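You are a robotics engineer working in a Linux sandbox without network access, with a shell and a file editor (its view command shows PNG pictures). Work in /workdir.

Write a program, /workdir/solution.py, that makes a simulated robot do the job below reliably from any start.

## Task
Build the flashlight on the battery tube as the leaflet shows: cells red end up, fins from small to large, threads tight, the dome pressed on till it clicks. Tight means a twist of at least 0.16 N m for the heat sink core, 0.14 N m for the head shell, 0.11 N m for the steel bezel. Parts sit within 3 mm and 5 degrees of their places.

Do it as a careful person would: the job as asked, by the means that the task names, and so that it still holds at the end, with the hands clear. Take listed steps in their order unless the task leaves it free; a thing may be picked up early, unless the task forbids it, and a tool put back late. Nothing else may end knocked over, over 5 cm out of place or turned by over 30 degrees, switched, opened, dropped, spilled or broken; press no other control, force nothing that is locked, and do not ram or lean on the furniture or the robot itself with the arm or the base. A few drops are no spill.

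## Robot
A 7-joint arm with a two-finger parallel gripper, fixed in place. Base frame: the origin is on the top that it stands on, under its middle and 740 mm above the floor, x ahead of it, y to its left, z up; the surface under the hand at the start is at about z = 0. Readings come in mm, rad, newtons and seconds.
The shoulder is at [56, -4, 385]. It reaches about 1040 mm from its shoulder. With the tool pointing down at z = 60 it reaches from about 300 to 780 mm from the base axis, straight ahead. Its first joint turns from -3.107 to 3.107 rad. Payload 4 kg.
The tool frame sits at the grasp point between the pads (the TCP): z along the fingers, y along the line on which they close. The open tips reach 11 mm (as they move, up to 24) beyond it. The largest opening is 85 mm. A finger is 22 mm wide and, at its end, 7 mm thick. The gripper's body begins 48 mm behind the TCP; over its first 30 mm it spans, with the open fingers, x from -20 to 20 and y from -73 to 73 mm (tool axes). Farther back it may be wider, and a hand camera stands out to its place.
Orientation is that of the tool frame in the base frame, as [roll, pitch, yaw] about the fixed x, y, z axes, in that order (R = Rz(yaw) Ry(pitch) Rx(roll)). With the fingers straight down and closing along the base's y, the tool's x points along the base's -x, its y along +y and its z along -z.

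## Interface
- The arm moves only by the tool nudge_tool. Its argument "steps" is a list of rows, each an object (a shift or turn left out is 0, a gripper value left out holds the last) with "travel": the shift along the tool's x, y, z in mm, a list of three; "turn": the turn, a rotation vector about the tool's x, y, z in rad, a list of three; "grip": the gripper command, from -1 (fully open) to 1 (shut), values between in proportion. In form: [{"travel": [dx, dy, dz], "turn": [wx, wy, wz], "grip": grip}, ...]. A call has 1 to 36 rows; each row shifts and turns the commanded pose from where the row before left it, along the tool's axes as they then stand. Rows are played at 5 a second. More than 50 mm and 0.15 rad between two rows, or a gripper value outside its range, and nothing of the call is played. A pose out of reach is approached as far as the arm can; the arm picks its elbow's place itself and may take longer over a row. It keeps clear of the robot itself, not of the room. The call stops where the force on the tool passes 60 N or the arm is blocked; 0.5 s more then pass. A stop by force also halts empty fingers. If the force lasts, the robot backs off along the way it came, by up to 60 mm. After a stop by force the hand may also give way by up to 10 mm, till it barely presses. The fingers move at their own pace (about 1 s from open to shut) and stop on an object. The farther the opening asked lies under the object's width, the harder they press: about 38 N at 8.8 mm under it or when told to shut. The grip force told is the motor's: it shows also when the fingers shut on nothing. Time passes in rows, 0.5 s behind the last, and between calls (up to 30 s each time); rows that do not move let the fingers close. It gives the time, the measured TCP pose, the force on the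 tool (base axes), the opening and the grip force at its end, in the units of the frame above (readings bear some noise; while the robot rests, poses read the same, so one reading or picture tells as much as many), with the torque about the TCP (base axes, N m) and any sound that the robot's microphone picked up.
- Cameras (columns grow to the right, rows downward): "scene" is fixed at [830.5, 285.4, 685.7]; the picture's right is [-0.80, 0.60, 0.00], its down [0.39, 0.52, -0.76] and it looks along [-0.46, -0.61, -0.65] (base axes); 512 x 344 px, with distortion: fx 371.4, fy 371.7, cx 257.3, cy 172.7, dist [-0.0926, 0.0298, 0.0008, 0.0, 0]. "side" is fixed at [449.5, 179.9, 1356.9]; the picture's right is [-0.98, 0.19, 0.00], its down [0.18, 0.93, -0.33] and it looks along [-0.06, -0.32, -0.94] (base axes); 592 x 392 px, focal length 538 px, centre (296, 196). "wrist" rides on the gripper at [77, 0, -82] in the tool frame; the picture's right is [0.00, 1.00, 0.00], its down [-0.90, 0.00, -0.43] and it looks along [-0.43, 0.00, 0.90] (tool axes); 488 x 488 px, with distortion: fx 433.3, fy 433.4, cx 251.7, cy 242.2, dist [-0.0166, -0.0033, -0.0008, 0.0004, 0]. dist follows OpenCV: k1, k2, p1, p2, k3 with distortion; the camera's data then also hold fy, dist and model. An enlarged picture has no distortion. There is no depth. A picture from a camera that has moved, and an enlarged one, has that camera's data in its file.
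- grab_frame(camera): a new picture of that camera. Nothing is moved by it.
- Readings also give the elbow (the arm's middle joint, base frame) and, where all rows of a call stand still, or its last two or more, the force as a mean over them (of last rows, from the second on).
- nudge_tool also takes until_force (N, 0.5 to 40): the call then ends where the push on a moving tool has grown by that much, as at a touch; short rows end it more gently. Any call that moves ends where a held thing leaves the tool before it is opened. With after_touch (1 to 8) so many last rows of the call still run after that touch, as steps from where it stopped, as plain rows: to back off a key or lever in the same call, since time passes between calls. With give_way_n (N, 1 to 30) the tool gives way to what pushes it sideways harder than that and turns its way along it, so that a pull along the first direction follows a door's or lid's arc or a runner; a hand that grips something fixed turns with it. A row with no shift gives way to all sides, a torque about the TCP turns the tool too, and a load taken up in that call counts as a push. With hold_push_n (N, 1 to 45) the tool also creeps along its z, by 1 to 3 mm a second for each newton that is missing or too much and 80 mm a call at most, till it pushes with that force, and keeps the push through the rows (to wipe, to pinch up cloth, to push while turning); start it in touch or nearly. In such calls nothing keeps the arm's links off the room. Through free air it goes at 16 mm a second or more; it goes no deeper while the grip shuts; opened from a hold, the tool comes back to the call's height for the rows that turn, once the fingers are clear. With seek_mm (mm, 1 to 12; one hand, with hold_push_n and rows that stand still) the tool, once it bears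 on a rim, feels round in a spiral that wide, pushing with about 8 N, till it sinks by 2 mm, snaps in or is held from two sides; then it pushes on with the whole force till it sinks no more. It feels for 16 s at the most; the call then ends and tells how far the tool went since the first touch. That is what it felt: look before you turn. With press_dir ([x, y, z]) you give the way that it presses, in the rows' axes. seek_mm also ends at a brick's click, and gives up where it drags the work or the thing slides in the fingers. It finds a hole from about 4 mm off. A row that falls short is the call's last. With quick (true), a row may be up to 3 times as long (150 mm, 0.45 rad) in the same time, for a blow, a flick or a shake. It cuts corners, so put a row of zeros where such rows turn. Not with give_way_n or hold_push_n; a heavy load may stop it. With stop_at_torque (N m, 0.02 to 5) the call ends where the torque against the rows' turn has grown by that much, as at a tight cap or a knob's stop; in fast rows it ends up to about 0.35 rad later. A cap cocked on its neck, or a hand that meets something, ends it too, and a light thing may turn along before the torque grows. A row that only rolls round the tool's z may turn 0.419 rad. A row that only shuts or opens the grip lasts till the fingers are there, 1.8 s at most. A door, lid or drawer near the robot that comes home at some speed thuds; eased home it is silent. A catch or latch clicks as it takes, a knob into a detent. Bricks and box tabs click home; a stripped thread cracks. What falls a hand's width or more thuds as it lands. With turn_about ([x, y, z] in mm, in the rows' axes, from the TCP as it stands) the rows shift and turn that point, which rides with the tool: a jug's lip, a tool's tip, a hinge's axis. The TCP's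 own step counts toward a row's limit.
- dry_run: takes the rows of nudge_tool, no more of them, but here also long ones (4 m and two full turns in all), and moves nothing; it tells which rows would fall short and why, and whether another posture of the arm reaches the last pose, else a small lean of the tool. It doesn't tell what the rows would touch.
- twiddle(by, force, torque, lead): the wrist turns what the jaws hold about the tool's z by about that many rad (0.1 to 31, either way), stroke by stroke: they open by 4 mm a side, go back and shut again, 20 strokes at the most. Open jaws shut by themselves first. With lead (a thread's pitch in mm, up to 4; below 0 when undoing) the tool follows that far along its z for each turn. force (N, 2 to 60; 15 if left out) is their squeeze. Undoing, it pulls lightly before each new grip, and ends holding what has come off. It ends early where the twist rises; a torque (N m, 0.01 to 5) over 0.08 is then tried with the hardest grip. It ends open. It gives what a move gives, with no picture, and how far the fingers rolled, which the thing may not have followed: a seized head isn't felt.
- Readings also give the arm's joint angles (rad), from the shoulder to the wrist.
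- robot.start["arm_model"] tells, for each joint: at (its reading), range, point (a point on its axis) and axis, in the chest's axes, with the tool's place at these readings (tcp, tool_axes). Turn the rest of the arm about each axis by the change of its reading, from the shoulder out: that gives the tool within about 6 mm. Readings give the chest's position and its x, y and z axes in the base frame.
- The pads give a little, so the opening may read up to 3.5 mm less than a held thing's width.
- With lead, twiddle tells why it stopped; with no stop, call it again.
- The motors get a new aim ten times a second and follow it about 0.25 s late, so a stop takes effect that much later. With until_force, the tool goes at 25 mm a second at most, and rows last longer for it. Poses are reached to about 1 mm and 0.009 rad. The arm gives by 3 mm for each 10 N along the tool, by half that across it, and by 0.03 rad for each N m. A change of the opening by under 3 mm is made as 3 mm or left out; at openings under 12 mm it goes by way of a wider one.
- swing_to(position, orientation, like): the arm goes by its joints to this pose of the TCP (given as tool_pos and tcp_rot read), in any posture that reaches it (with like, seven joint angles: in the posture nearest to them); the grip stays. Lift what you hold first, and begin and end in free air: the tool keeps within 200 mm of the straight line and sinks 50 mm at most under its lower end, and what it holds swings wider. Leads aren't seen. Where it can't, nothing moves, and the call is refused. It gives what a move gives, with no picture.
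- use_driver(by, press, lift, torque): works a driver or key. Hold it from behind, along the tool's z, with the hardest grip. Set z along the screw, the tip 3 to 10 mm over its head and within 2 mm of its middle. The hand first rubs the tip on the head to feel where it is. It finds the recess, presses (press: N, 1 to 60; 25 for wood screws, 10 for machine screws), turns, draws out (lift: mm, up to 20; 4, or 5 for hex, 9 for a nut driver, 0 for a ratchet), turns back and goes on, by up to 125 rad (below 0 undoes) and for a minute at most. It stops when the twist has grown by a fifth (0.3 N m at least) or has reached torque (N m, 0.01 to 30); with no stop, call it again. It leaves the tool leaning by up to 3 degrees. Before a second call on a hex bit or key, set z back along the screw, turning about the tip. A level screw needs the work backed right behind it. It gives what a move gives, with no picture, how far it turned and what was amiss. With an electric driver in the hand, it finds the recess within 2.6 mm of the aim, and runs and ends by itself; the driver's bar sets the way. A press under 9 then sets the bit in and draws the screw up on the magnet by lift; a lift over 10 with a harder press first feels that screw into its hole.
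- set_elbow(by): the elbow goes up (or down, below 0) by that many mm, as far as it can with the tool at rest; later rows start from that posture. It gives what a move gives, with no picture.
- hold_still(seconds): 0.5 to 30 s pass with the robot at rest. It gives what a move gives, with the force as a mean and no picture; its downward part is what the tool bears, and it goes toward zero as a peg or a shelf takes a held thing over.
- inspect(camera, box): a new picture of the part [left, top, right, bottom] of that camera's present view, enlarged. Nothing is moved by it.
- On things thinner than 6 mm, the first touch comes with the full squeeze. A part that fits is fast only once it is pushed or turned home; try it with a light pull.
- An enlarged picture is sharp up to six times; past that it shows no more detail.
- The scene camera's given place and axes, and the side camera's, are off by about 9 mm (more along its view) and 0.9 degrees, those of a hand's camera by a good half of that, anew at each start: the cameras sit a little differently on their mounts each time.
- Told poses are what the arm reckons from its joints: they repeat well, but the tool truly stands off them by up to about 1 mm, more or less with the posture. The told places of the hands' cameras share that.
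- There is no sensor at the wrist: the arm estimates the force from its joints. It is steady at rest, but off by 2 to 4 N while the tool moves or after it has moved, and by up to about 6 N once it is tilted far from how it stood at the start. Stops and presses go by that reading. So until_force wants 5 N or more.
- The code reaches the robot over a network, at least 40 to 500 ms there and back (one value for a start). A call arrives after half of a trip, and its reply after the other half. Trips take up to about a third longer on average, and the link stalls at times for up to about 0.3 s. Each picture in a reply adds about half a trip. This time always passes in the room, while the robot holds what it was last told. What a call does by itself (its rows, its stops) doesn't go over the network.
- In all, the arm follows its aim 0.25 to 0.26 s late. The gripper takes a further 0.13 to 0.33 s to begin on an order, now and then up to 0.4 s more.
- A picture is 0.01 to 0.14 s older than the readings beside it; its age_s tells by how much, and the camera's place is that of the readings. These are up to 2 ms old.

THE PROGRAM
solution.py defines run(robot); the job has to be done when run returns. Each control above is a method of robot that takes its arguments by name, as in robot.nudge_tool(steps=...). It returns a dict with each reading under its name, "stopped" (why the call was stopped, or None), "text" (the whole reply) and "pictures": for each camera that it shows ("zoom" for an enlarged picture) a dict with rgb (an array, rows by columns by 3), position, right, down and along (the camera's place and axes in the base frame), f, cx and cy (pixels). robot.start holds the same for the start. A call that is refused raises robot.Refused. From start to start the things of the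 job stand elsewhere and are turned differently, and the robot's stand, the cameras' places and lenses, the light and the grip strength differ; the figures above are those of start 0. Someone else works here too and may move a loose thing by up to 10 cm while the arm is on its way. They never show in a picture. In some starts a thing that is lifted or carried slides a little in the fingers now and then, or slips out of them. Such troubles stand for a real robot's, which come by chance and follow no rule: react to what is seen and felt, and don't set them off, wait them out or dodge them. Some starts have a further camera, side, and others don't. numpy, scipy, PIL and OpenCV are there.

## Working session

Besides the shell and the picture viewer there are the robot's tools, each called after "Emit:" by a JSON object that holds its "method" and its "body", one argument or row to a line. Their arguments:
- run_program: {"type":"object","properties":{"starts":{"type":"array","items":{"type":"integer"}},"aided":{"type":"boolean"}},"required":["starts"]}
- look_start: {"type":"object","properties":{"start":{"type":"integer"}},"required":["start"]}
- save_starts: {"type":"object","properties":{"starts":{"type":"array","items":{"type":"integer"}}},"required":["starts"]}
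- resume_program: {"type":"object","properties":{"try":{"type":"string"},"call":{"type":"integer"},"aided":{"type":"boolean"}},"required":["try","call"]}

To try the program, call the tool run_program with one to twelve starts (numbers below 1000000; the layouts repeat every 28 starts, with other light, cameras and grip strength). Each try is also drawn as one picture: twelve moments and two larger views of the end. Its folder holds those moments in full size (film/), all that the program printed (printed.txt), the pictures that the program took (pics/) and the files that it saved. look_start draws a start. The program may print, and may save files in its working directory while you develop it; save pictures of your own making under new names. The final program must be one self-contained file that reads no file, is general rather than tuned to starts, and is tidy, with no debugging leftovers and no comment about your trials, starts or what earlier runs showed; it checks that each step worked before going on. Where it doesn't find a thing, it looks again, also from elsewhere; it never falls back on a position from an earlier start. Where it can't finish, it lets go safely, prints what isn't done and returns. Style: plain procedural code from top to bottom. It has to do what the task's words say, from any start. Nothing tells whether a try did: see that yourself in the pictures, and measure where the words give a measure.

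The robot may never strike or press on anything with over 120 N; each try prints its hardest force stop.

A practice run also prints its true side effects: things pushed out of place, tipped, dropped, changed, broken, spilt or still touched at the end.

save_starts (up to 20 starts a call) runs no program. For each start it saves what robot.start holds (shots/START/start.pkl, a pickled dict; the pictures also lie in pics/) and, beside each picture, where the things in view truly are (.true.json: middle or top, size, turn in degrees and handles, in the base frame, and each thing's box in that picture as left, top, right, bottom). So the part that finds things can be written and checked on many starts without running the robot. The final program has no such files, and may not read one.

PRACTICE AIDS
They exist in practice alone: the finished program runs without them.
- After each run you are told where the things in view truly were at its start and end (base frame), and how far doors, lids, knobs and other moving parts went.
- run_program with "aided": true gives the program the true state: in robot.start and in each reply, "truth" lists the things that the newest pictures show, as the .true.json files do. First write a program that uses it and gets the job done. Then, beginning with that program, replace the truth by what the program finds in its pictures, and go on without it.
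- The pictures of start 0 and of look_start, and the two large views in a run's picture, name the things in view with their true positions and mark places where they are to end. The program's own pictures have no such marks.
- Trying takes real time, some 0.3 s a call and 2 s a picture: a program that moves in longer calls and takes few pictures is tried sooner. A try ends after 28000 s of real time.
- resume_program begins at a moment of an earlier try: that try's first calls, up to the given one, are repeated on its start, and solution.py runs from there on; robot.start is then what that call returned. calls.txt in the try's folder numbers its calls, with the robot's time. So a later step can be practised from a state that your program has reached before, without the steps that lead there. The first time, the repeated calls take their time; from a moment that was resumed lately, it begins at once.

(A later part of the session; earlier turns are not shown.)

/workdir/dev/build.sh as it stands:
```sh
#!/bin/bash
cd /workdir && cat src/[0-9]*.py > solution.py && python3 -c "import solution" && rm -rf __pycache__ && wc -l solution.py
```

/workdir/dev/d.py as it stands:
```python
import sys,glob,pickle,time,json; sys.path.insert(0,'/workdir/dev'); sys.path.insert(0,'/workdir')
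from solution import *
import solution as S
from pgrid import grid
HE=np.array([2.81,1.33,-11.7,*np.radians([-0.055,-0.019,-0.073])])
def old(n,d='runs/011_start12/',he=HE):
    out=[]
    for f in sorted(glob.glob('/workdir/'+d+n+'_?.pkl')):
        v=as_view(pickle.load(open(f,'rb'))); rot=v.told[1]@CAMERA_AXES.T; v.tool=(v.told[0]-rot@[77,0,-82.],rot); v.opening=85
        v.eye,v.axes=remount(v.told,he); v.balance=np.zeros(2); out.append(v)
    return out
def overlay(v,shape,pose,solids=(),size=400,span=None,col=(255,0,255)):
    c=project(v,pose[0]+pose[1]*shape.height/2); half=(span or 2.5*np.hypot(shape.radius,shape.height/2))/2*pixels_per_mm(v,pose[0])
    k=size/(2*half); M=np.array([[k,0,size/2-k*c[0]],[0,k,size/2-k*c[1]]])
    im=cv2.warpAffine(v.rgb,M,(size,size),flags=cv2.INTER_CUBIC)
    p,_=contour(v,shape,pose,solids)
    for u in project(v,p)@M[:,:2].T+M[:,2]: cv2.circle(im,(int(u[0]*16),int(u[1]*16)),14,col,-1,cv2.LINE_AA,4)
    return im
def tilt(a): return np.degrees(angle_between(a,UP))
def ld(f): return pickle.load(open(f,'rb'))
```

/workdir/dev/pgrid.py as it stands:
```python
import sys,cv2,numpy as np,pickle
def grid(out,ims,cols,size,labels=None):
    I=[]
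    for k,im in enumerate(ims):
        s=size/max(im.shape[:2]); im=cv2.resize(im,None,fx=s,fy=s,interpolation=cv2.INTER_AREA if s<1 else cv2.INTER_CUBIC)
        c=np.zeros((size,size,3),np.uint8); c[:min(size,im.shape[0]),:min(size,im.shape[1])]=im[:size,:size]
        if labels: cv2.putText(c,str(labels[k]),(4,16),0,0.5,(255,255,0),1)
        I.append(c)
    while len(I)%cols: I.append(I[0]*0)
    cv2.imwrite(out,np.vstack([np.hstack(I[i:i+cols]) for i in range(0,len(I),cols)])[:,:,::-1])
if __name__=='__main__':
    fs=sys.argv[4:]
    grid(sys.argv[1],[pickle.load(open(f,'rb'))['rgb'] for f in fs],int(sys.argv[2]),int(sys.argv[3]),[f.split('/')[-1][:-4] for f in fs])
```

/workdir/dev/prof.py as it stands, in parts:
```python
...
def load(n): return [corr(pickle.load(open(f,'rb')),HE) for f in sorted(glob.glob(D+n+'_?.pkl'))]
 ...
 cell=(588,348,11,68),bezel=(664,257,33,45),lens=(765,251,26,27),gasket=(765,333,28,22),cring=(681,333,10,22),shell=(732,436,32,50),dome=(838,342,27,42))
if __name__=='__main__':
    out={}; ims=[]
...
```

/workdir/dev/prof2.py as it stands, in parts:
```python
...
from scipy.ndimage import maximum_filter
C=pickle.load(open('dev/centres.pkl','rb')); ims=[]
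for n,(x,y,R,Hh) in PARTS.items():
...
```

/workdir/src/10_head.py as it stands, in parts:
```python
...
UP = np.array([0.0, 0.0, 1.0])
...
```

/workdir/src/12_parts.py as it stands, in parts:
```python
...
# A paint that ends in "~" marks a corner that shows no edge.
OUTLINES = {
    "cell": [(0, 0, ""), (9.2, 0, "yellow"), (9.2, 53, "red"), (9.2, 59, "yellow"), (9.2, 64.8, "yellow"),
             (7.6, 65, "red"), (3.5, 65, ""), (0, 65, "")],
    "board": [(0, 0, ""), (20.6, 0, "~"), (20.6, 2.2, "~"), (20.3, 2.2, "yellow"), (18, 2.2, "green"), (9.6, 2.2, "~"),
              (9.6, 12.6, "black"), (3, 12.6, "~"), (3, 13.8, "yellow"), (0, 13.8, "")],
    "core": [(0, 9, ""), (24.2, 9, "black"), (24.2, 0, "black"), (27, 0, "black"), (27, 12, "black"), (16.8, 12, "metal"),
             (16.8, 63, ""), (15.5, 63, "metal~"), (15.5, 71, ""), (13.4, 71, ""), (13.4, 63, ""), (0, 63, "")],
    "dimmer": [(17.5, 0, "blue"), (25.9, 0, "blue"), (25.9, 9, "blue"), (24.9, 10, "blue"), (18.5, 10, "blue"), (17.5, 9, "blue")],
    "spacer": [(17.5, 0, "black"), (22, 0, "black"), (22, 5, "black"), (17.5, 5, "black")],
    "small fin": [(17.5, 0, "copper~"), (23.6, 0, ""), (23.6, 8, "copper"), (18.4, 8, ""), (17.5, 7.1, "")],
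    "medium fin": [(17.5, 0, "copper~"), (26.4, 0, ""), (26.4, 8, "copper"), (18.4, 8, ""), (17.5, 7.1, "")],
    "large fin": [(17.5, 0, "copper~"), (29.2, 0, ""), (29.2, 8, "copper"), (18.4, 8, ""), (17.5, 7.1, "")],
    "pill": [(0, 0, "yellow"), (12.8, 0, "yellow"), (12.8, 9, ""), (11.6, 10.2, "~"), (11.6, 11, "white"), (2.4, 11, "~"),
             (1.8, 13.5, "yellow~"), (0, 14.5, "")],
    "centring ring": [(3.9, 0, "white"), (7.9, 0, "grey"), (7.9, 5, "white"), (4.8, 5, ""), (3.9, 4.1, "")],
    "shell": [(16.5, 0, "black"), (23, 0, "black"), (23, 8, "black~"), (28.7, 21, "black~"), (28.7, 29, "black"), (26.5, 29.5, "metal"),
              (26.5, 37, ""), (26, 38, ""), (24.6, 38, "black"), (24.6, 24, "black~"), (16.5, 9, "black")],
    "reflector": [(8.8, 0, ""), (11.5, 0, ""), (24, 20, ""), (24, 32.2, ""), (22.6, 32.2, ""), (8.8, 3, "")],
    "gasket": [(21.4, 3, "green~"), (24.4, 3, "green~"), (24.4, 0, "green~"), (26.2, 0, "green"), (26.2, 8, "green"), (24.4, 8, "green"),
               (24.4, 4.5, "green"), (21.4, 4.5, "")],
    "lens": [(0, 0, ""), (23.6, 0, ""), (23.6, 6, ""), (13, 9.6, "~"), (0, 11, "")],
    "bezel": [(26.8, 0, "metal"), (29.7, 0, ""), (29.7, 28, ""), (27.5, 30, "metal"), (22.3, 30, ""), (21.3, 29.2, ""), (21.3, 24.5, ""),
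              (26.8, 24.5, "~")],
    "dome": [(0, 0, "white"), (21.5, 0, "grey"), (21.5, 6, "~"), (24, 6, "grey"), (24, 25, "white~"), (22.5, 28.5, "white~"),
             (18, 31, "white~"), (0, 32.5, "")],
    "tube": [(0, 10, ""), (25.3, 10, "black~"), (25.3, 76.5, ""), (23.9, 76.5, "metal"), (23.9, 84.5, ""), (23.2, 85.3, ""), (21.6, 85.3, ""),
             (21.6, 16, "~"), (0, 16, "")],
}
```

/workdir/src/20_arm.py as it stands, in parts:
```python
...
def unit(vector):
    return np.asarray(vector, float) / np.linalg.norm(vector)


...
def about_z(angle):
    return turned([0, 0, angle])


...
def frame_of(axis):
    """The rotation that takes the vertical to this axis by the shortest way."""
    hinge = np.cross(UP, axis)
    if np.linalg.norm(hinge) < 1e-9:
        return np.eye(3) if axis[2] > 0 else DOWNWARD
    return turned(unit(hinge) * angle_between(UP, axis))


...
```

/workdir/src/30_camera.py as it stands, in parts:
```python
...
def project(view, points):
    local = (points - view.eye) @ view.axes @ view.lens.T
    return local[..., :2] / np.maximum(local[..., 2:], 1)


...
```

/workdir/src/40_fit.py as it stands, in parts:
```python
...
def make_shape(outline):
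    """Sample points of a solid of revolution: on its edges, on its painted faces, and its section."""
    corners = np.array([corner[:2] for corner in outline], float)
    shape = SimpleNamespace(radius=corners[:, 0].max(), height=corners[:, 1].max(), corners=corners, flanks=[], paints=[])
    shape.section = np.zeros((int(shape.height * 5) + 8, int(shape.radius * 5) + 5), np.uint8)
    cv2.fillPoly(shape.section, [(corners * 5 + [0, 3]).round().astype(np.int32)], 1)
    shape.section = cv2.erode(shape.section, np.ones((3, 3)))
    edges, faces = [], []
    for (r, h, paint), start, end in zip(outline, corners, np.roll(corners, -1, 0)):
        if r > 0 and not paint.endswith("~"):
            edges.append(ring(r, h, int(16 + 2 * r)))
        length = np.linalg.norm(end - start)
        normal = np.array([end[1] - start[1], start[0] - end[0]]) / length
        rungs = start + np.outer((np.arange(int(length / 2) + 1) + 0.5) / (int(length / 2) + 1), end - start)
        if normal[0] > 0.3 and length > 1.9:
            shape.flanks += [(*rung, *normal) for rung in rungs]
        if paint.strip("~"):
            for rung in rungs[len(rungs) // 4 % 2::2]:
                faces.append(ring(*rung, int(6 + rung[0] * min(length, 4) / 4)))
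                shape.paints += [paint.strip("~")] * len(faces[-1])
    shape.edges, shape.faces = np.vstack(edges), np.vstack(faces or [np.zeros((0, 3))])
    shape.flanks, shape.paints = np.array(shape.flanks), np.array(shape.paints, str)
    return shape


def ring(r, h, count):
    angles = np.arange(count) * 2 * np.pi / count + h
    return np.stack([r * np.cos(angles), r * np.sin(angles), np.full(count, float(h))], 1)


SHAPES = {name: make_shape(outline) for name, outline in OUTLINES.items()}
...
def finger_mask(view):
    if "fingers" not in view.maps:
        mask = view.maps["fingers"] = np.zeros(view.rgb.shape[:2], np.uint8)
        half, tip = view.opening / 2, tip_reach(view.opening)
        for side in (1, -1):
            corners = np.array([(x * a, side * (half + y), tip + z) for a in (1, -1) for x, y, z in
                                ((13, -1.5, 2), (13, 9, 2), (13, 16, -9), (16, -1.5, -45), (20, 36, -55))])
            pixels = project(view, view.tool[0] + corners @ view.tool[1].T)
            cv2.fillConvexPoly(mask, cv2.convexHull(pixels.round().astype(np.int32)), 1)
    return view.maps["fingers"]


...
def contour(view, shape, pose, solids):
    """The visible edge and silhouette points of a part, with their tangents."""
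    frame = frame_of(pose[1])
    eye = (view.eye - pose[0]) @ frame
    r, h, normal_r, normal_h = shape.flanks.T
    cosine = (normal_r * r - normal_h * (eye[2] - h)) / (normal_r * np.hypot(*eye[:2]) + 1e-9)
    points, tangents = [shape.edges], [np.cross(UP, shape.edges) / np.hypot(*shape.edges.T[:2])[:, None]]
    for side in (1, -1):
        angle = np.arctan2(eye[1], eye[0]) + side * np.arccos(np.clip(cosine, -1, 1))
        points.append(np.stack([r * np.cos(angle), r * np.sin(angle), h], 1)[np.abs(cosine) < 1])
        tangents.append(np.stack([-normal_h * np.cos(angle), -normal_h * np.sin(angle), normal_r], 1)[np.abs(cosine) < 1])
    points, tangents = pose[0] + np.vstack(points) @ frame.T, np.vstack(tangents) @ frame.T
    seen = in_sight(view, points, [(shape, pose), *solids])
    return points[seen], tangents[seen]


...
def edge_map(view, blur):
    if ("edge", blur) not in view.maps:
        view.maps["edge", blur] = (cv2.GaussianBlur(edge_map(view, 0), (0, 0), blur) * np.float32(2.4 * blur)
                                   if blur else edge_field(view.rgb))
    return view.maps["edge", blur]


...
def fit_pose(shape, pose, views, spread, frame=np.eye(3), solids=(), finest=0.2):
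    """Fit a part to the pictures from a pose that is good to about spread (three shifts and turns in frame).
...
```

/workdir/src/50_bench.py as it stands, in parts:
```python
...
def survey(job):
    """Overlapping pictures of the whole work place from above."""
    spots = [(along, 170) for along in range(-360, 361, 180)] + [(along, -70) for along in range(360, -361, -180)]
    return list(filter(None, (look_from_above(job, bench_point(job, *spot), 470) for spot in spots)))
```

View /workdir/dev/a.png

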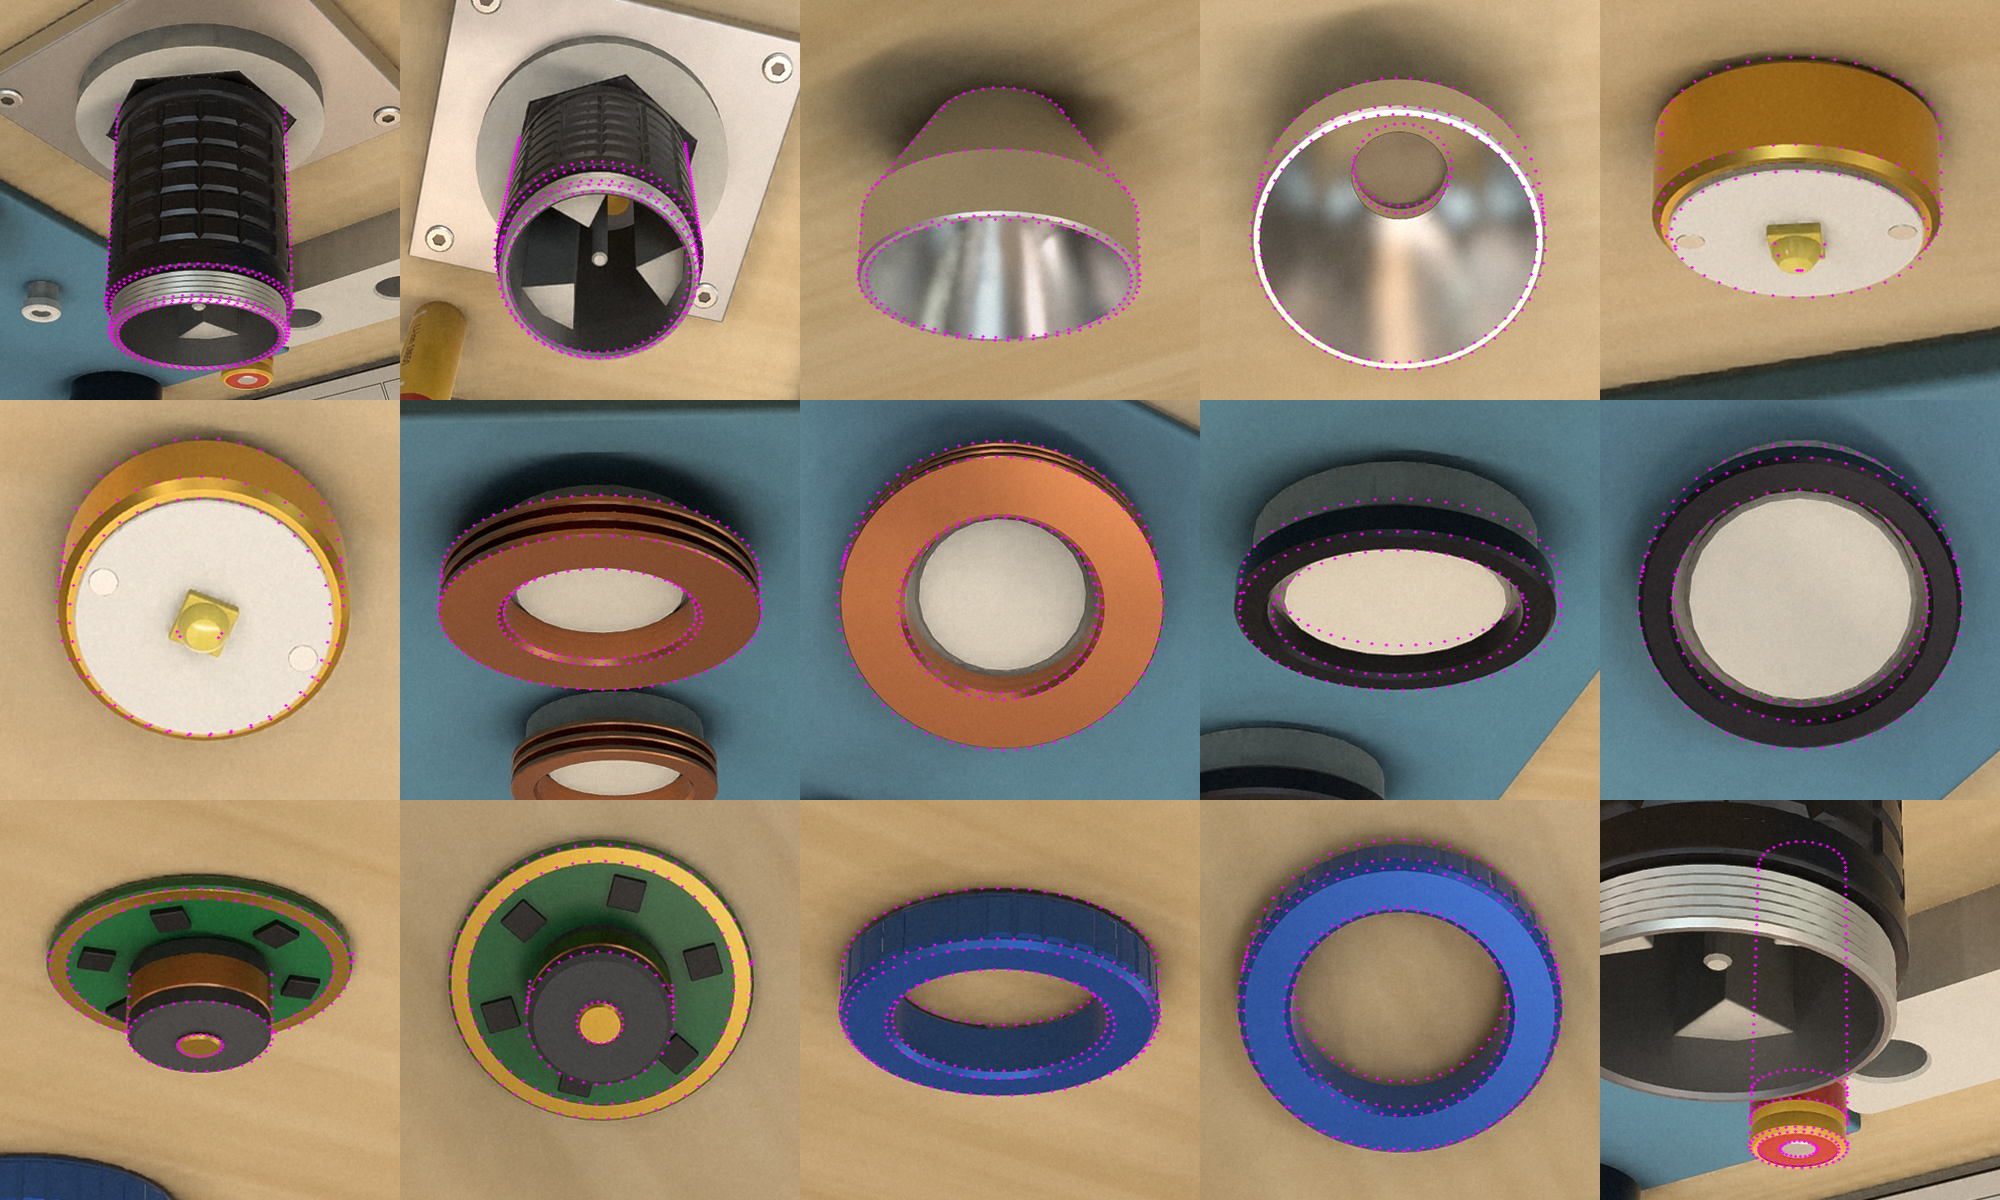

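View /workdir/dev/b.png

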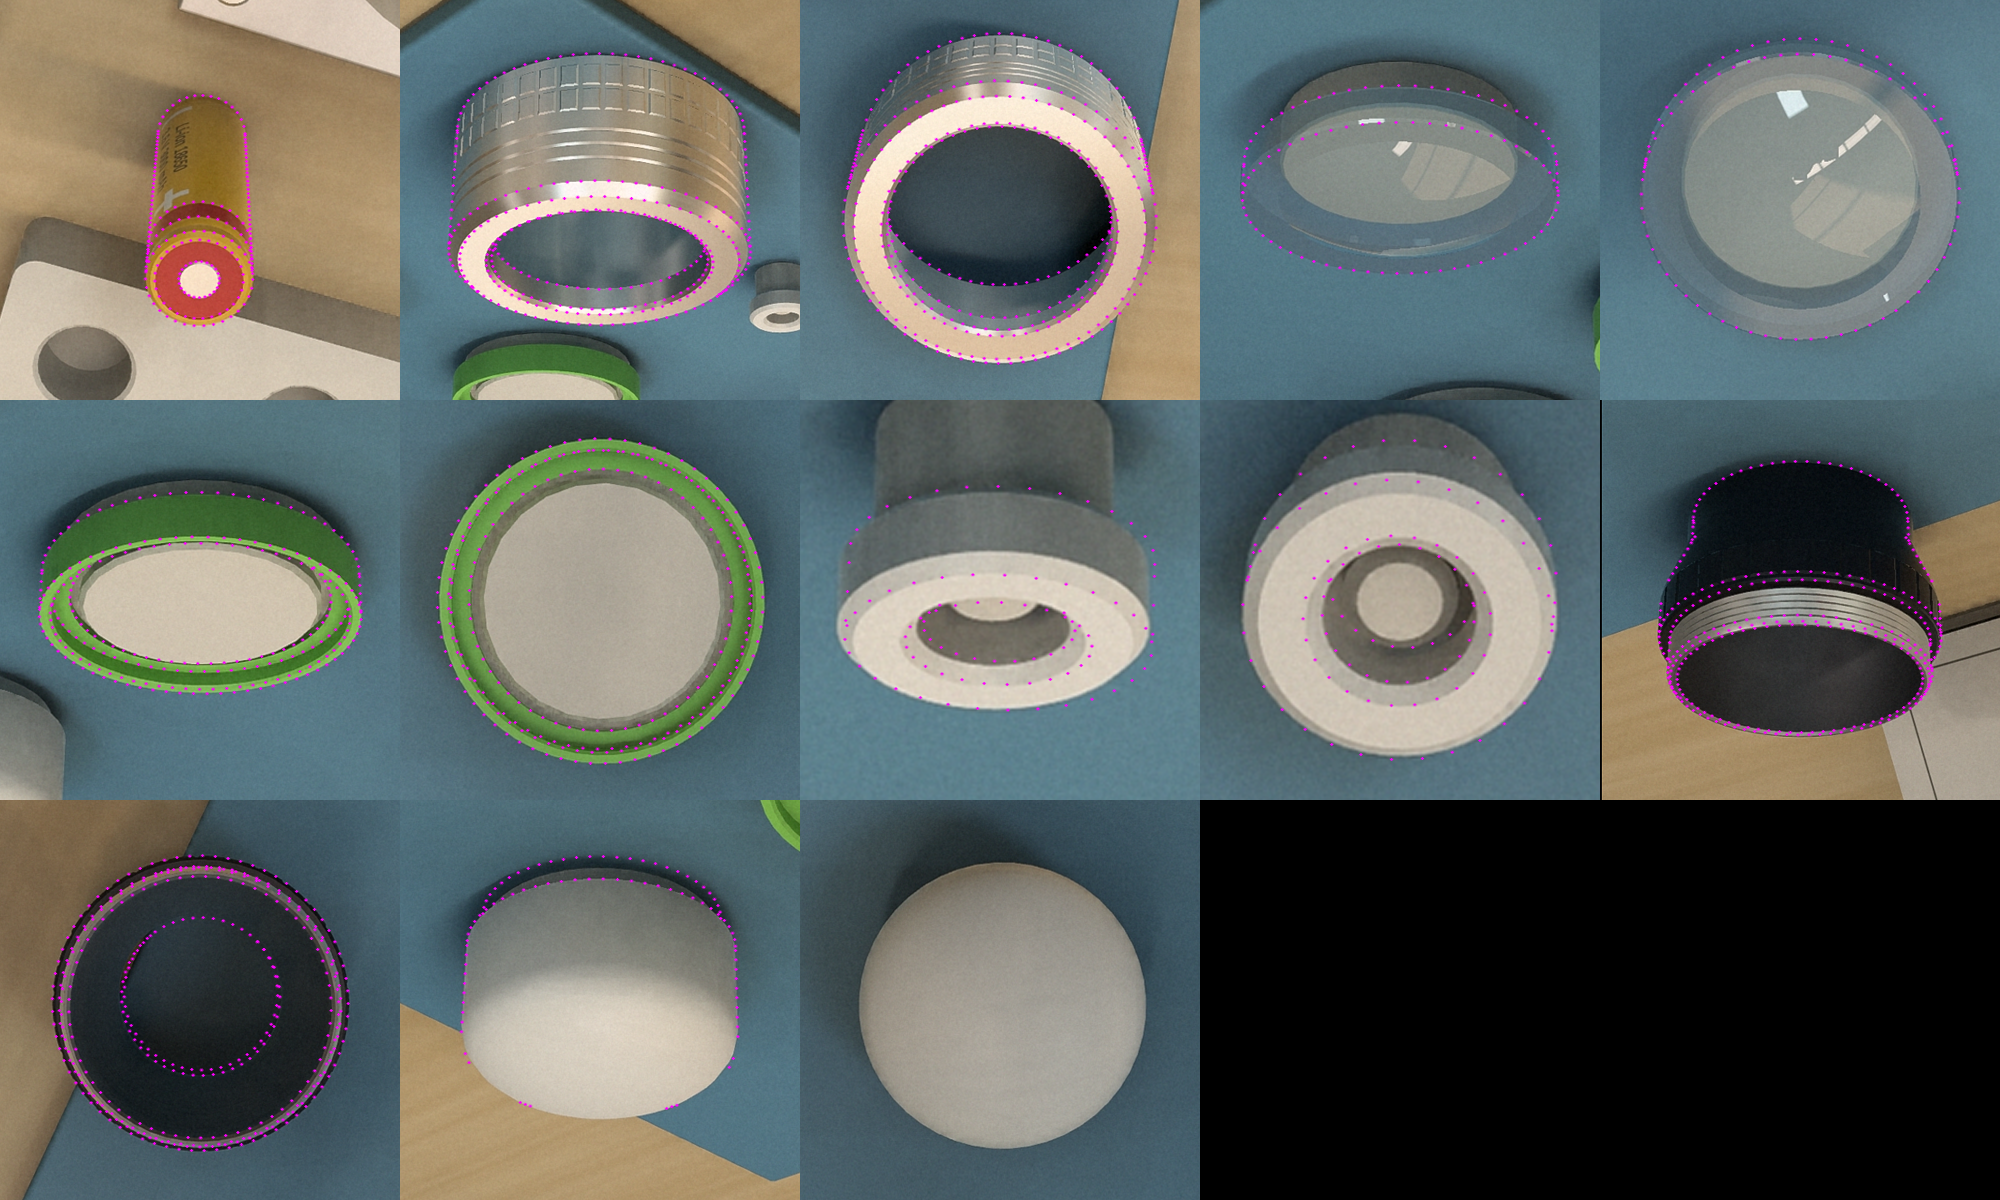

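```bash
cd /workdir/src && python3 - <<'E'
s=open('40_fit.py').read()
a=s.index("    edges, faces = [], []"); b=s.index("def ring(")
s=s[:a]+'''    sides = np.roll(corners, -1, 0) - corners
    normals = sides[:, ::-1] * [1, -1] / np.linalg.norm(sides, axis=1, keepdims=True)
    edges, faces = [], [np.zeros((0, 3))]
    for index, (r, h, paint) in enumerate(outline):
        if r > 0:
            edges += [(*point, *normals[index - 1], *normals[index], "~" not in paint) for point in ring(r, h, int(24 + 2 * r))]
        length = np.linalg.norm(sides[index])
        rungs = corners[index] + np.outer((np.arange(int(length / 2) + 1) + 0.5) / (int(length / 2) + 1), sides[index])
        if normals[index, 0] > 0.3 and length > 1.9:
            shape.flanks += [(*rung, *normals[index]) for rung in rungs]
        for rung in rungs[len(rungs) // 4 % 2::2] if paint.strip("~") else []:
            faces.append(ring(*rung, int(6 + rung[0] * min(length, 4) / 4)))
            shape.paints += [paint.strip("~")] * len(faces[-1])
    shape.edges, shape.faces = np.array(edges), np.vstack(faces)
    shape.flanks, shape.paints = np.array(shape.flanks), np.array(shape.paints, str)
    return shape


'''+s[b:]
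a=s.index("    r, h, normal_r, normal_h = shape.flanks.T"); b=s.index("    for side in (1, -1):\n        angle")
s=s[:a]+'''    corners, normals, sharp = shape.edges[:, :3], shape.edges[:, 3:7], shape.edges[:, 7] > 0
    outward = corners * [1, 1, 0] / np.hypot(*corners.T[:2])[:, None]
    facing = normals[:, ::2] * ((eye - corners) * outward).sum(1)[:, None] + normals[:, 1::2] * (eye - corners)[:, 2:]
    shows = (facing.max(1) > 0) & (sharp | (facing.min(1) < 0))
    points, tangents = [corners[shows]], [np.cross(UP, outward[shows])]
    r, h, normal_r, normal_h = shape.flanks.T
    cosine = (normal_r * r - normal_h * (eye[2] - h)) / (normal_r * np.hypot(*eye[:2]) + 1e-9)
'''+s[b:]
open('40_fit.py','w').write(s)
s=open('12_parts.py').read()
s=s.replace('''[(17.5, 0, "black"), (22, 0, "black"), (22, 5, "black"), (17.5, 5, "black")]''','''[(17.5, 0, "black"), (22, 0.4, "black"), (22, 4.4, "black"), (21.4, 5, "black~"), (18.2, 5, "~"), (17.5, 4.3, "black")]''')
s=s.replace('''[(3.9, 0, "white"), (7.9, 0, "grey"), (7.9, 5, "white"), (4.8, 5, ""), (3.9, 4.1, "")]''','''[(3.9, 0, "white~"), (7.9, 0.3, "grey"), (7.9, 4.2, ""), (7.1, 5, "white"), (4.8, 5, ""), (3.9, 4.1, "")]''')
s=s.replace('''[(0, 0, "white"), (21.5, 0, "grey"), (21.5, 6, "~"), (24, 6, "grey"), (24, 25, "white~"), (22.5, 28.5, "white~"),
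             (18, 31, "white~"), (0, 32.5, "")]''','''[(0, 0, "white"), (21, 0.5, "grey"), (21, 5, "~"), (24, 5, "grey"), (24, 24, "white~"), (23, 27, "white~"),
             (20.5, 29.5, "white~"), (15, 31, "white~"), (0, 32, "")]''')
s=s.replace('''[(8.8, 0, ""), (11.5, 0, ""), (24, 20, "")''','''[(8.8, 0, ""), (11.5, 0, ""), (24, 20, "")''').replace('(22.6, 32.2, ""), (8.8, 3, "")','(22.6, 32.2, ""), (8.8, 4, "")')
open('12_parts.py','w').write(s)
E
../dev/build.sh; cd /workdir; cat > dev/refine.py <<'E'
from d import *
def vscore(V,outline,pose,i,dr,dh,solids=()):
    """edge score of vertex i over a grid of offsets"""
    sh=make_shape(outline); r,h=outline[i][:2]; F=frame_of(pose[1]); tot=np.zeros((len(dh),len(dr))); n=0
    for v in V:
        p,t=contour(v,sh,pose,solids); l=(p-pose[0])@F
        m=(abs(np.hypot(l[:,0],l[:,1])-r)<1e-3)&(abs(l[:,2]-h)<1e-3)
        if m.sum()<3: continue
        p,t,l=p[m],t[m],l[m]; o=(l*[1,1,0]/r)@F.T
        P=p+dr[None,:,None,None]*o+dh[:,None,None,None]*pose[1]
        al=project(v,p+0.01*t)-project(v,p); a=np.arctan2(al[:,1],al[:,0])+np.pi/2
        u=project(v,P).reshape(-1,len(p),2).astype(np.float32); val=cv2.remap(edge_map(v,0.8*2**.5),u,None,cv2.INTER_LINEAR)
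        s=np.tanh(1.5*np.maximum(2*(val[...,0]*np.cos(2*a)+val[...,1]*np.sin(2*a))-np.hypot(val[...,0],val[...,1]),0))
        tot+=s.sum(1).reshape(tot.shape); n+=len(p)
    return tot/max(n,1),n
def refine(name,sets,rounds=3,R=0.9):
    """sets: list of (views,pose); pose height and tilt are trusted"""
    out=[list(c) for c in OUTLINES[name]]; d=np.arange(-R,R+.01,0.1)
    for it in range(rounds):
        sh=make_shape(out)
        for V,pose in sets:
            for v in V:
                g=fit_pose(sh,pose,[v],[.6,.6,.01,.001,.001,.001],frame=v.axes,finest=0.15); v.eye=v.eye-(g.pose[0]-pose[0])
        new=[list(c) for c in out]; info=[]
        for i,c in enumerate(out):
            if c[0]==0: info.append(''); continue
            res=[vscore(V,out,pose,i,d,d) for V,pose in sets]; n=sum(k for _,k in res)
            if n<15: info.append('-'); continue
            s=sum(a*k for a,k in res)/n; t=s-0.03*(d[:,None]**2+d[None]**2); y,x=np.unravel_index(t.argmax(),t.shape)
            if s[y,x]>0.35: new[i][0]=round(c[0]+d[x],1); new[i][1]=round(c[1]+d[y],1)
            info.append(f'{s[y,x]:.2f}/{n}')
        for i in range(len(new)):
            if new[i][:2]==new[i-1][:2]: new[i][0]+=0.05
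        out=new; d=d*0.5
    print(name,' '.join(f'({o[0]},{o[1]}->{c[0]},{c[1]} {k})' for o,c,k in zip(OUTLINES[name],out,info) if k not in('','-')))
    return out
if __name__=='__main__':
    C=ld('dev/centres.pkl')
    L=dict(tube=('tube',0),refl=('reflector',0),pill=('pill',0),finL=('large fin',14),finM=('medium fin',14),finS=('small fin',14),spacer=('spacer',14),board=('board',0),dimmer=('dimmer',0),cell=('cell',0),bezel=('bezel',6),lens=('lens',14),gasket=('gasket',11),cring=('centring ring',14),shell=('shell',6),dome=('dome',6))
    for n,(name,z) in L.items():
        V=old(n)[n=='cell':]; f=fit_pose(SHAPES[name],(np.append(C[n],z),UP),V,[1,1,.001,.0001,.0001,.0001])
        refine(name,[(V,f.pose)])
    V=old('core'); best=None
    for a in np.arange(0,6.28,0.26):
        ax=about_z(a)@unit([1,0,-0.17]); f=fit_pose(SHAPES['core'],(np.array([526,138,24])-ax*30,ax),V,[8,8,4,.2,.2,.2])
        if best is None or f.edges+f.paint>best.edges+best.paint: best=f
    print(best,tilt(best.pose[1])); o=refine('core',[(V,best.pose)],R=1.5)
    grid('dev/a.png',[overlay(v,make_shape(o),best.pose,size=500) for v in V],4,500)
E
dev/py dev/refine.py
```

```text
747 solution.py
tube (25.3,10->23.8,11.2 0.46/95) (25.3,76.5->25.4,76.0 0.78/205) (23.9,76.5->23.8,76.6 0.88/116) (23.9,84.5->23.6,83.9 0.75/234) (23.2,85.3->23.0,84.9 0.68/280) (21.6,85.3->22.0,84.9 0.77/272)
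reflector (8.8,0->8.7,0.7 0.78/61) (11.5,0->12.1,0.4 0.87/27) (24,20->23.9,20.2 0.79/116) (24,32.2->23.5,32.4 0.83/284) (22.6,32.2->22.6,32.4 0.80/276) (8.8,4->8.6,5.3 0.81/101)
pill (12.8,0->13.0,0.7 0.86/84) (12.8,9->13.0,9.3 0.84/173) (11.6,10.2->11.5,11.0 0.85/172) (11.6,11->11.55,11.0 0.85/188) (1.8,13.5->1.5,14.2 0.82/31)
large fin (17.5,0->17.6,0.8 0.74/136) (29.2,0->28.8,-0.2 0.79/108) (29.2,8->28.9,7.8 0.79/324) (18.4,8->18.4,8.0 0.73/240) (17.5,7.1->17.5,7.0 0.81/214)
medium fin (17.5,0->17.6,1.0 0.76/129) (26.4,0->26.0,0.2 0.77/102) (26.4,8->26.1,7.9 0.81/304) (18.4,8->18.4,8.1 0.81/240) (17.5,7.1->17.5,7.1 0.79/218)
small fin (17.5,0->17.5,1.0 0.79/129) (23.6,0->23.6,1.2 0.85/97) (23.6,8->23.4,7.8 0.81/280) (18.4,8->18.4,8.1 0.77/240) (17.5,7.1->17.5,7.1 0.80/220)
spacer (17.5,0->17.9,-0.1 0.67/113) (22,0.4->22.0,0.6 0.81/93) (22,4.4->22.0,4.3 0.86/229) (21.4,5->21.4,5.1 0.87/41) (18.2,5->18.1,5.0 0.88/19) (17.5,4.3->17.6,4.3 0.81/217)
board (20.6,0->20.5,-0.1 0.86/75) (20.6,2.2->20.7,1.8 0.90/163) (20.3,2.2->20.3,2.2 0.87/245) (18,2.2->18.0,2.3 0.87/223) (9.6,12.6->9.6,12.5 0.78/172) (3,12.6->2.7,14.2 0.87/22) (3,13.8->2.6,14.2 0.71/116)
dimmer (17.5,0->17.6,0.5 0.80/133) (25.9,0->25.6,-0.3 0.76/100) (25.9,9->25.8,9.0 0.74/271) (24.9,10->24.8,10.0 0.77/292) (18.5,10->18.4,10.0 0.80/240) (17.5,9->17.6,9.0 0.87/215)
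cell (9.2,0->9.1,0.2 0.81/55) (9.2,53->9.1,53.1 0.85/55) (9.2,59->9.3,58.8 0.84/55) (9.2,64.8->9.2,64.2 0.83/126) (7.6,65->7.6,65.1 0.88/117) (3.5,65->3.4,64.8 0.83/90)
bezel (26.8,0->27.0,0.3 0.87/49) (29.7,0->29.6,0.3 0.87/111) (29.7,28->29.6,27.9 0.81/286) (27.5,30->27.6,30.0 0.81/316) (22.3,30->22.2,30.0 0.79/272) (21.3,29.2->21.4,29.1 0.74/235) (21.3,24.5->21.4,24.3 0.84/168)
lens (23.6,0->23.1,-0.0 0.62/87) (23.6,6->23.6,5.8 0.67/284)
gasket (21.4,3->21.5,3.4 0.71/105) (26.2,0->26.2,0.1 0.68/87) (26.2,8->26.2,7.7 0.87/228) (24.4,8->24.4,7.2 0.79/216) (24.4,4.5->24.7,4.4 0.84/126) (21.4,4.5->21.4,4.8 0.83/188)
centring ring (3.9,0->4.1,0.2 0.56/42) (7.9,0.3->8.0,0.6 0.78/72) (7.9,4.2->8.0,4.1 0.87/142) (7.1,5->7.2,5.0 0.80/152) (4.8,5->4.8,5.0 0.82/132) (3.9,4.1->3.9,4.1 0.86/114)
shell (16.5,0->17.3,0.9 0.72/18) (23,0->23.8,0.6 0.75/67) (28.7,21->28.7,22.2 0.83/18) (28.7,29->28.6,30.0 0.77/177) (26.5,29.5->26.6,28.5 0.55/80) (26.5,37->26.6,37.2 0.67/186) (26,38->25.3,38.5 0.77/222) (24.6,38->24.6,37.8 0.83/195) (16.5,9->16.5,9 0.33/80)
dome (21,0.5->22.5,1.7 0.66/42) (24,5->24.0,3.9 0.63/76) (24,24->23.8,23.5 0.86/77) (23,27->22.4,27.2 0.85/27) (20.5,29.5->19.8,29.9 0.82/31)
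namespace(pose=(array([508.375, 109.952,  29.183]), array([ 0.59 ,  0.79 , -0.169])), edges=np.float64(0.44600619136850655), paint=np.float64(0.7295903627570183)) 99.71725844351698
core (24.2,9->24.1,9.2 0.86/67) (24.2,0->24.0,0.0 0.78/255) (27,0->26.9,-0.4 0.68/312) (27,12->26.6,13.2 0.70/139) (16.8,63->15.9,65.4 0.60/102) (15.5,63->15.9,63.4 0.43/45) (15.5,71->16.6,69.8 0.74/112)
```

View /workdir/dev/a.png

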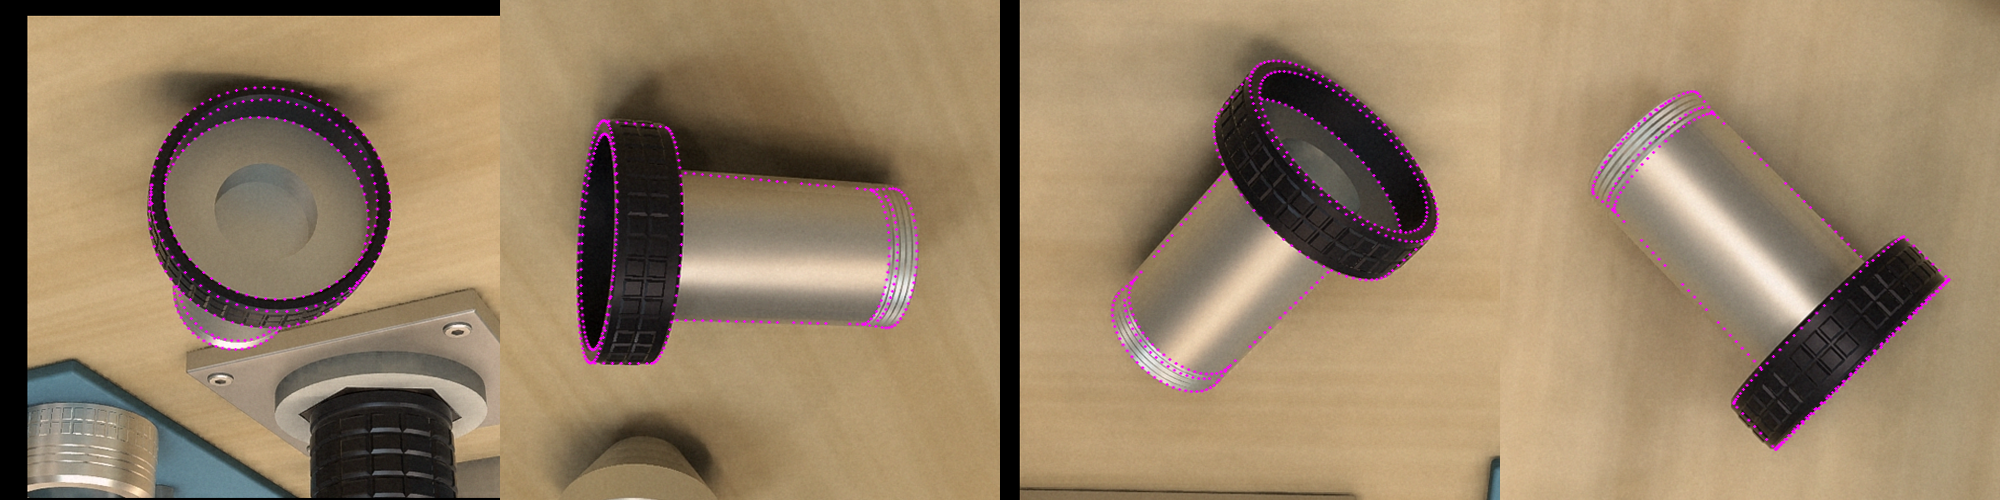

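```bash
cd /workdir/src && python3 - <<'E'
s=open('12_parts.py').read()
a=s.index("OUTLINES = {")
s=s[:a]+'''OUTLINES = {
    "tube": [(0, 10, "~"), (25.3, 10, "black~"), (25.3, 76.2, ""), (23.8, 76.6, "metal"), (23.7, 84, ""), (23, 85, ""),
             (21.9, 85, ""), (21.7, 16, "~"), (0, 16, "")],
    "cell": [(0, 0, ""), (9.2, 0.2, "yellow"), (9.2, 53.1, "red"), (9.2, 58.8, "yellow"), (9.2, 64.3, "yellow"),
             (7.6, 65, "red"), (3.4, 65, ""), (0, 65, "")],
    "board": [(0, 0, ""), (20.6, 0, ""), (20.6, 2, "~"), (20.3, 2.2, "yellow"), (18, 2.2, "green"), (9.6, 2.2, "~"),
              (9.6, 12.5, "black"), (3, 12.5, "~"), (2.7, 14, "yellow"), (0, 14, "")],
    "core": [(0, 9.2, ""), (24.1, 9.2, "black"), (24, 0, "black"), (26.9, 0, "black"), (26.9, 13, "black"), (17, 13, ""),
             (17, 64, ""), (16.5, 64.5, "metal~"), (16.5, 70, ""), (15.5, 71, ""), (13.4, 71, ""), (13.4, 63, ""), (0, 63, "")],
    "dimmer": [(17.6, 0.5, "blue"), (25.7, 0, "blue"), (25.8, 9, "blue"), (24.8, 10, "blue"), (18.4, 10, "blue"), (17.6, 9, "blue")],
    "spacer": [(17.7, 0, "black"), (22, 0.6, "black"), (22, 4.3, "black"), (21.4, 5, "black~"), (18.2, 5, "~"), (17.6, 4.3, "black")],
    "small fin": [(17.5, 0.9, "copper~"), (23.4, 0, ""), (23.4, 7.8, "copper"), (18.4, 8, ""), (17.5, 7.1, "")],
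    "medium fin": [(17.5, 0.9, "copper~"), (26.1, 0, ""), (26.1, 7.8, "copper"), (18.4, 8, ""), (17.5, 7.1, "")],
    "large fin": [(17.5, 0.9, "copper~"), (28.9, 0, ""), (28.9, 7.8, "copper"), (18.4, 8, ""), (17.5, 7.1, "")],
    "pill": [(0, 0, "yellow"), (13, 0.7, "yellow"), (13, 9.3, ""), (11.5, 11, "white"), (2.4, 11, "~"), (1.6, 14, "yellow~"),
             (0, 14.5, "")],
    "centring ring": [(4, 0, "white~"), (8, 0.6, "grey"), (8, 4.1, ""), (7.2, 5, "white"), (4.8, 5, ""), (3.9, 4.1, "")],
    "shell": [(17.3, 0.7, "black"), (23.6, 0.5, "black"), (23.6, 8, "black~"), (28.7, 22, "black~"), (28.6, 30, "black"),
              (26.6, 30, "metal"), (26.6, 37.2, ""), (25.5, 38.2, ""), (24.6, 38, "black"), (24.6, 24, "black~"), (17.3, 9, "black~")],
    "reflector": [(8.7, 0.6, ""), (12, 0.3, ""), (23.9, 20.2, ""), (23.8, 32.3, ""), (22.6, 32.3, ""), (8.7, 5.3, "")],
    "gasket": [(21.4, 3.3, "green~"), (24.4, 3, "green~"), (24.4, 0, "green~"), (26.2, 0, "green"), (26.2, 7.8, "green"),
               (24.4, 7.5, "green"), (24.6, 4.5, "green"), (21.4, 4.7, "")],
    "lens": [(0, 0, ""), (23.4, 0, ""), (23.6, 5.8, ""), (13, 9.6, "~"), (0, 11, "")],
    "bezel": [(27, 0.3, "metal"), (29.6, 0.3, ""), (29.6, 27.9, ""), (27.6, 30, "metal"), (22.2, 30, ""), (21.4, 29.1, ""),
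              (21.4, 24.3, ""), (27, 24.3, "~")],
    "dome": [(0, 0, "white"), (21.5, 0.5, "grey"), (21.5, 4, "~"), (24, 4, "grey"), (23.9, 23.5, "white~"), (22.5, 27.2, "white~"),
             (19.8, 29.9, "white~"), (15, 31.3, "white~"), (0, 32, "")],
}
'''
open('12_parts.py','w').write(s)
E
../dev/build.sh; cd /workdir; cat >> dev/d.py <<'E'
NAMES={'yellow cell':'cell','driver board':'board','dimmer ring':'dimmer','spacer ring':'spacer','small copper fin':'small fin','medium copper fin':'medium fin','large copper fin':'large fin','led pill':'pill','centring ring':'centring ring','reflector':'reflector','glow gasket':'gasket','domed lens':'lens','heat sink core':'core'}
def truth(s):
    out={}
    for f in glob.glob(f'/workdir/shots/{s%28}/pics/*.true.json'):
        T=json.load(open(f)); T=T if isinstance(T,list) else T.get('things',T)
        for t in T:
            if t.get('name') in NAMES: out[(NAMES[t['name']],tuple(t['middle']))]=t
    return out
def surveys():
    return {int(f.split('start')[1].split('/')[0]):f for f in sorted(glob.glob('/workdir/runs/*/survey.pkl')) if f>'/workdir/runs/012'}
E
cat > /tmp/a.py <<'E'
from d import *
print(list(truth(4).items())[1])
for s,f in surveys().items():
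    job,V,pads=ld(f); W=[];M=[];L=[]
    for v in V:
        r,g,b=np.moveaxis(np.log(v.rgb[:300:3,::3].astype(np.float32)+6),-1,0); c=np.stack([r-g,b-g,(r+g+b)/3],-1).reshape(-1,3)
        w=c[(c[:,0]>0.02)&(c[:,0]<0.4)&(c[:,1]<-0.15)&(c[:,1]>-0.6)&(c[:,2]>4.5)]; m=c[(c[:,0]<-0.15)&(c[:,1]>0)&(c[:,1]<0.35)&(c[:,2]>4)]
        W.append(w);M.append(m)
    print(s,np.percentile(np.vstack(W),[10,50,90],axis=0).T.round(2).tolist(),np.percentile(np.vstack(M),[10,50,90],axis=0).T.round(2).tolist(), np.array([np.median(w,0) for w in W]).std(0))
grid('dev/a.png',[ld(f)[2].rgb for f in surveys().values()],8,250)
E
dev/py /tmp/a.py
```

```text
747 solution.pyTraceback (most recent call last):
  File "/tmp/a.py", line 2, in <module>
    print(list(truth(4).items())[1])
               ~~~~~^^^
  File "/workdir/dev/d.py", line 27, in truth
    if t.get('name') in NAMES: out[(NAMES[t['name']],tuple(t['middle']))]=t
                                                           ~^^^^^^^^^^
KeyError: 'middle'
```

View /workdir/dev/a.png

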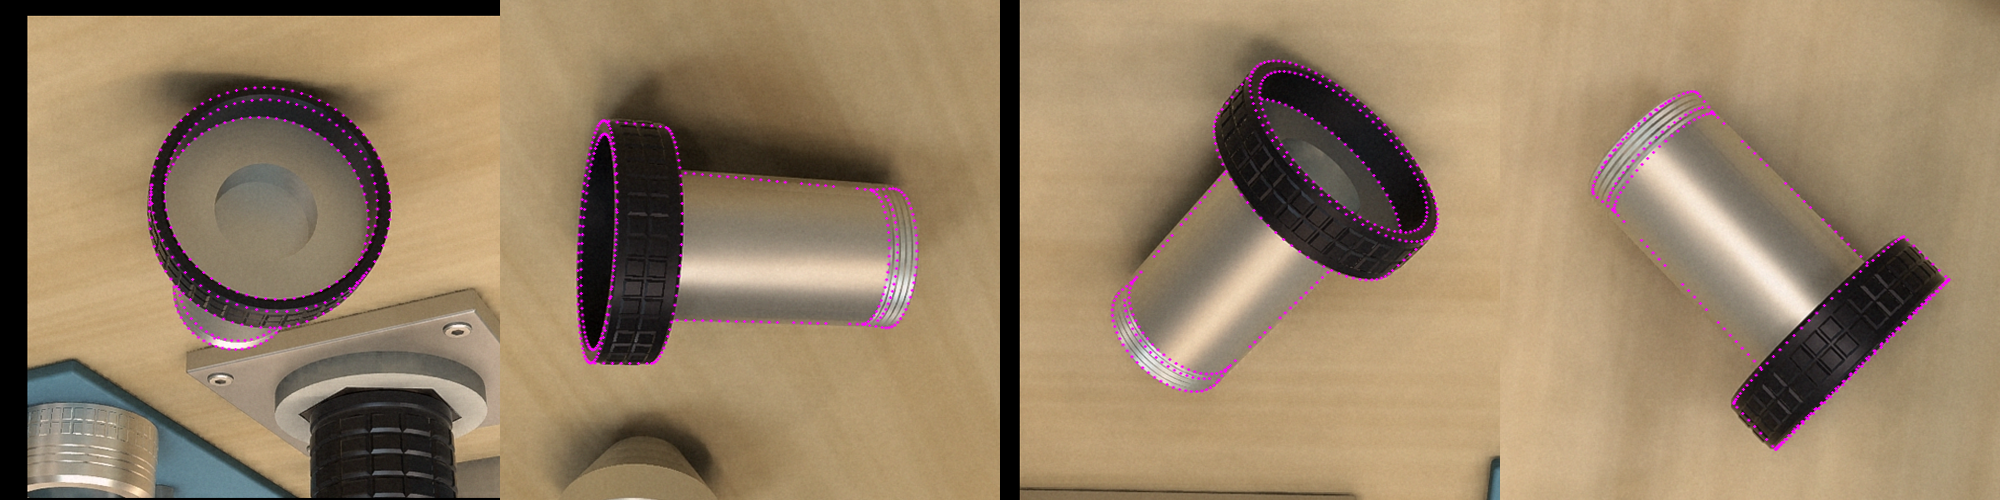

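```bash
cd /workdir; head -c 700 shots/4/pics/000_scene.true.json; sed -i "s/tuple(t\['middle'\])/tuple(t.get('middle') or t.get('centre') or t.get('center') or t.get('pos'))/" dev/d.py; dev/py /tmp/a.py
```

```text
{"time_s": 0.0, "things": [{"name": "yellow cell", "centre": [448.0, -347.0, 38.0], "size": [18.0, 18.0, 65.0], "yaw": 179.0, "tilt": 0, "foot_top_z": [5.0, 70.0], "box": [184, 161, 195, 182]}, {"name": "yellow cell", "centre": [364.0, -401.0, 19.0], "size": [18.0, 18.0, 65.0], "yaw": -153.0, "tilt": 70, "foot_top_z": [-4.0, 42.0], "box": [179, 142, 203, 159]}, {"name": "yellow cell", "centre": [147.0, -466.0, 33.0], "size": [18.0, 18.0, 65.0], "yaw": 124.0, "tilt": 0, "foot_top_z": [0.0, 65.0], "box": [209, 86, 218, 108]}, {"name": "driver board", "centre": [527.0, -183.0, 13.0], "size": [41.0, 41.0, 14.0], "yaw": -76.0, "tilt": 0, "foot_top_z": [6.0, 20.0], "box": [225, 223, 244, 238]}, {"(('cell', (364.0, -401.0, 19.0)), {'name': 'yellow cell', 'centre': [364.0, -401.0, 19.0], 'size': [18.0, 18.0, 65.0], 'yaw': -153.0, 'tilt': 70, 'foot_top_z': [-4.0, 42.0], 'box': [179, 142, 203, 159]})
4 [[0.12, 0.14, 0.16], [-0.31, -0.27, -0.23], [4.95, 5.19, 5.3]] [[-0.31, -0.29, -0.25], [0.06, 0.08, 0.09], [4.77, 4.92, 5.01]] [0.008 0.017 0.064]
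10 [[0.03, 0.04, 0.06], [-0.26, -0.22, -0.18], [4.96, 5.12, 5.28]] [[-0.43, -0.41, -0.35], [0.14, 0.16, 0.17], [4.7, 4.91, 5.02]] [0.004 0.018 0.095]
14 [[0.08, 0.1, 0.12], [-0.31, -0.26, -0.23], [4.93, 5.18, 5.28]] [[-0.35, -0.33, -0.28], [0.08, 0.09, 0.11], [4.69, 4.89, 4.97]] [0.008 0.019 0.085]
17 [[0.07, 0.09, 0.12], [-0.29, -0.24, -0.2], [4.96, 5.1, 5.25]] [[-0.39, -0.35, -0.31], [0.11, 0.14, 0.16], [4.7, 4.87, 4.96]] [0.005 0.018 0.072]
19 [[0.09, 0.11, 0.13], [-0.28, -0.23, -0.2], [4.96, 5.22, 5.33]] [[-0.35, -0.33, -0.29], [0.11, 0.12, 0.13], [4.79, 4.96, 5.03]] [0.009 0.019 0.088]
20 [[0.09, 0.11, 0.13], [-0.29, -0.24, -0.21], [4.84, 5.11, 5.23]] [[-0.35, -0.33, -0.28], [0.1, 0.11, 0.12], [4.62, 4.84, 4.91]] [0.008 0.021 0.098]
23 [[0.07, 0.09, 0.12], [-0.24, -0.19, -0.16], [4.87, 5.2, 5.33]] [[-0.37, -0.35, -0.29], [0.15, 0.17, 0.19], [4.73, 4.93, 5.06]] [0.006 0.016 0.104]
8 [[0.05, 0.07, 0.09], [-0.25, -0.2, -0.17], [4.9, 5.15, 5.25]] [[-0.39, -0.37, -0.31], [0.13, 0.15, 0.17], [4.66, 4.85, 4.94]] [0.008 0.016 0.086]
```

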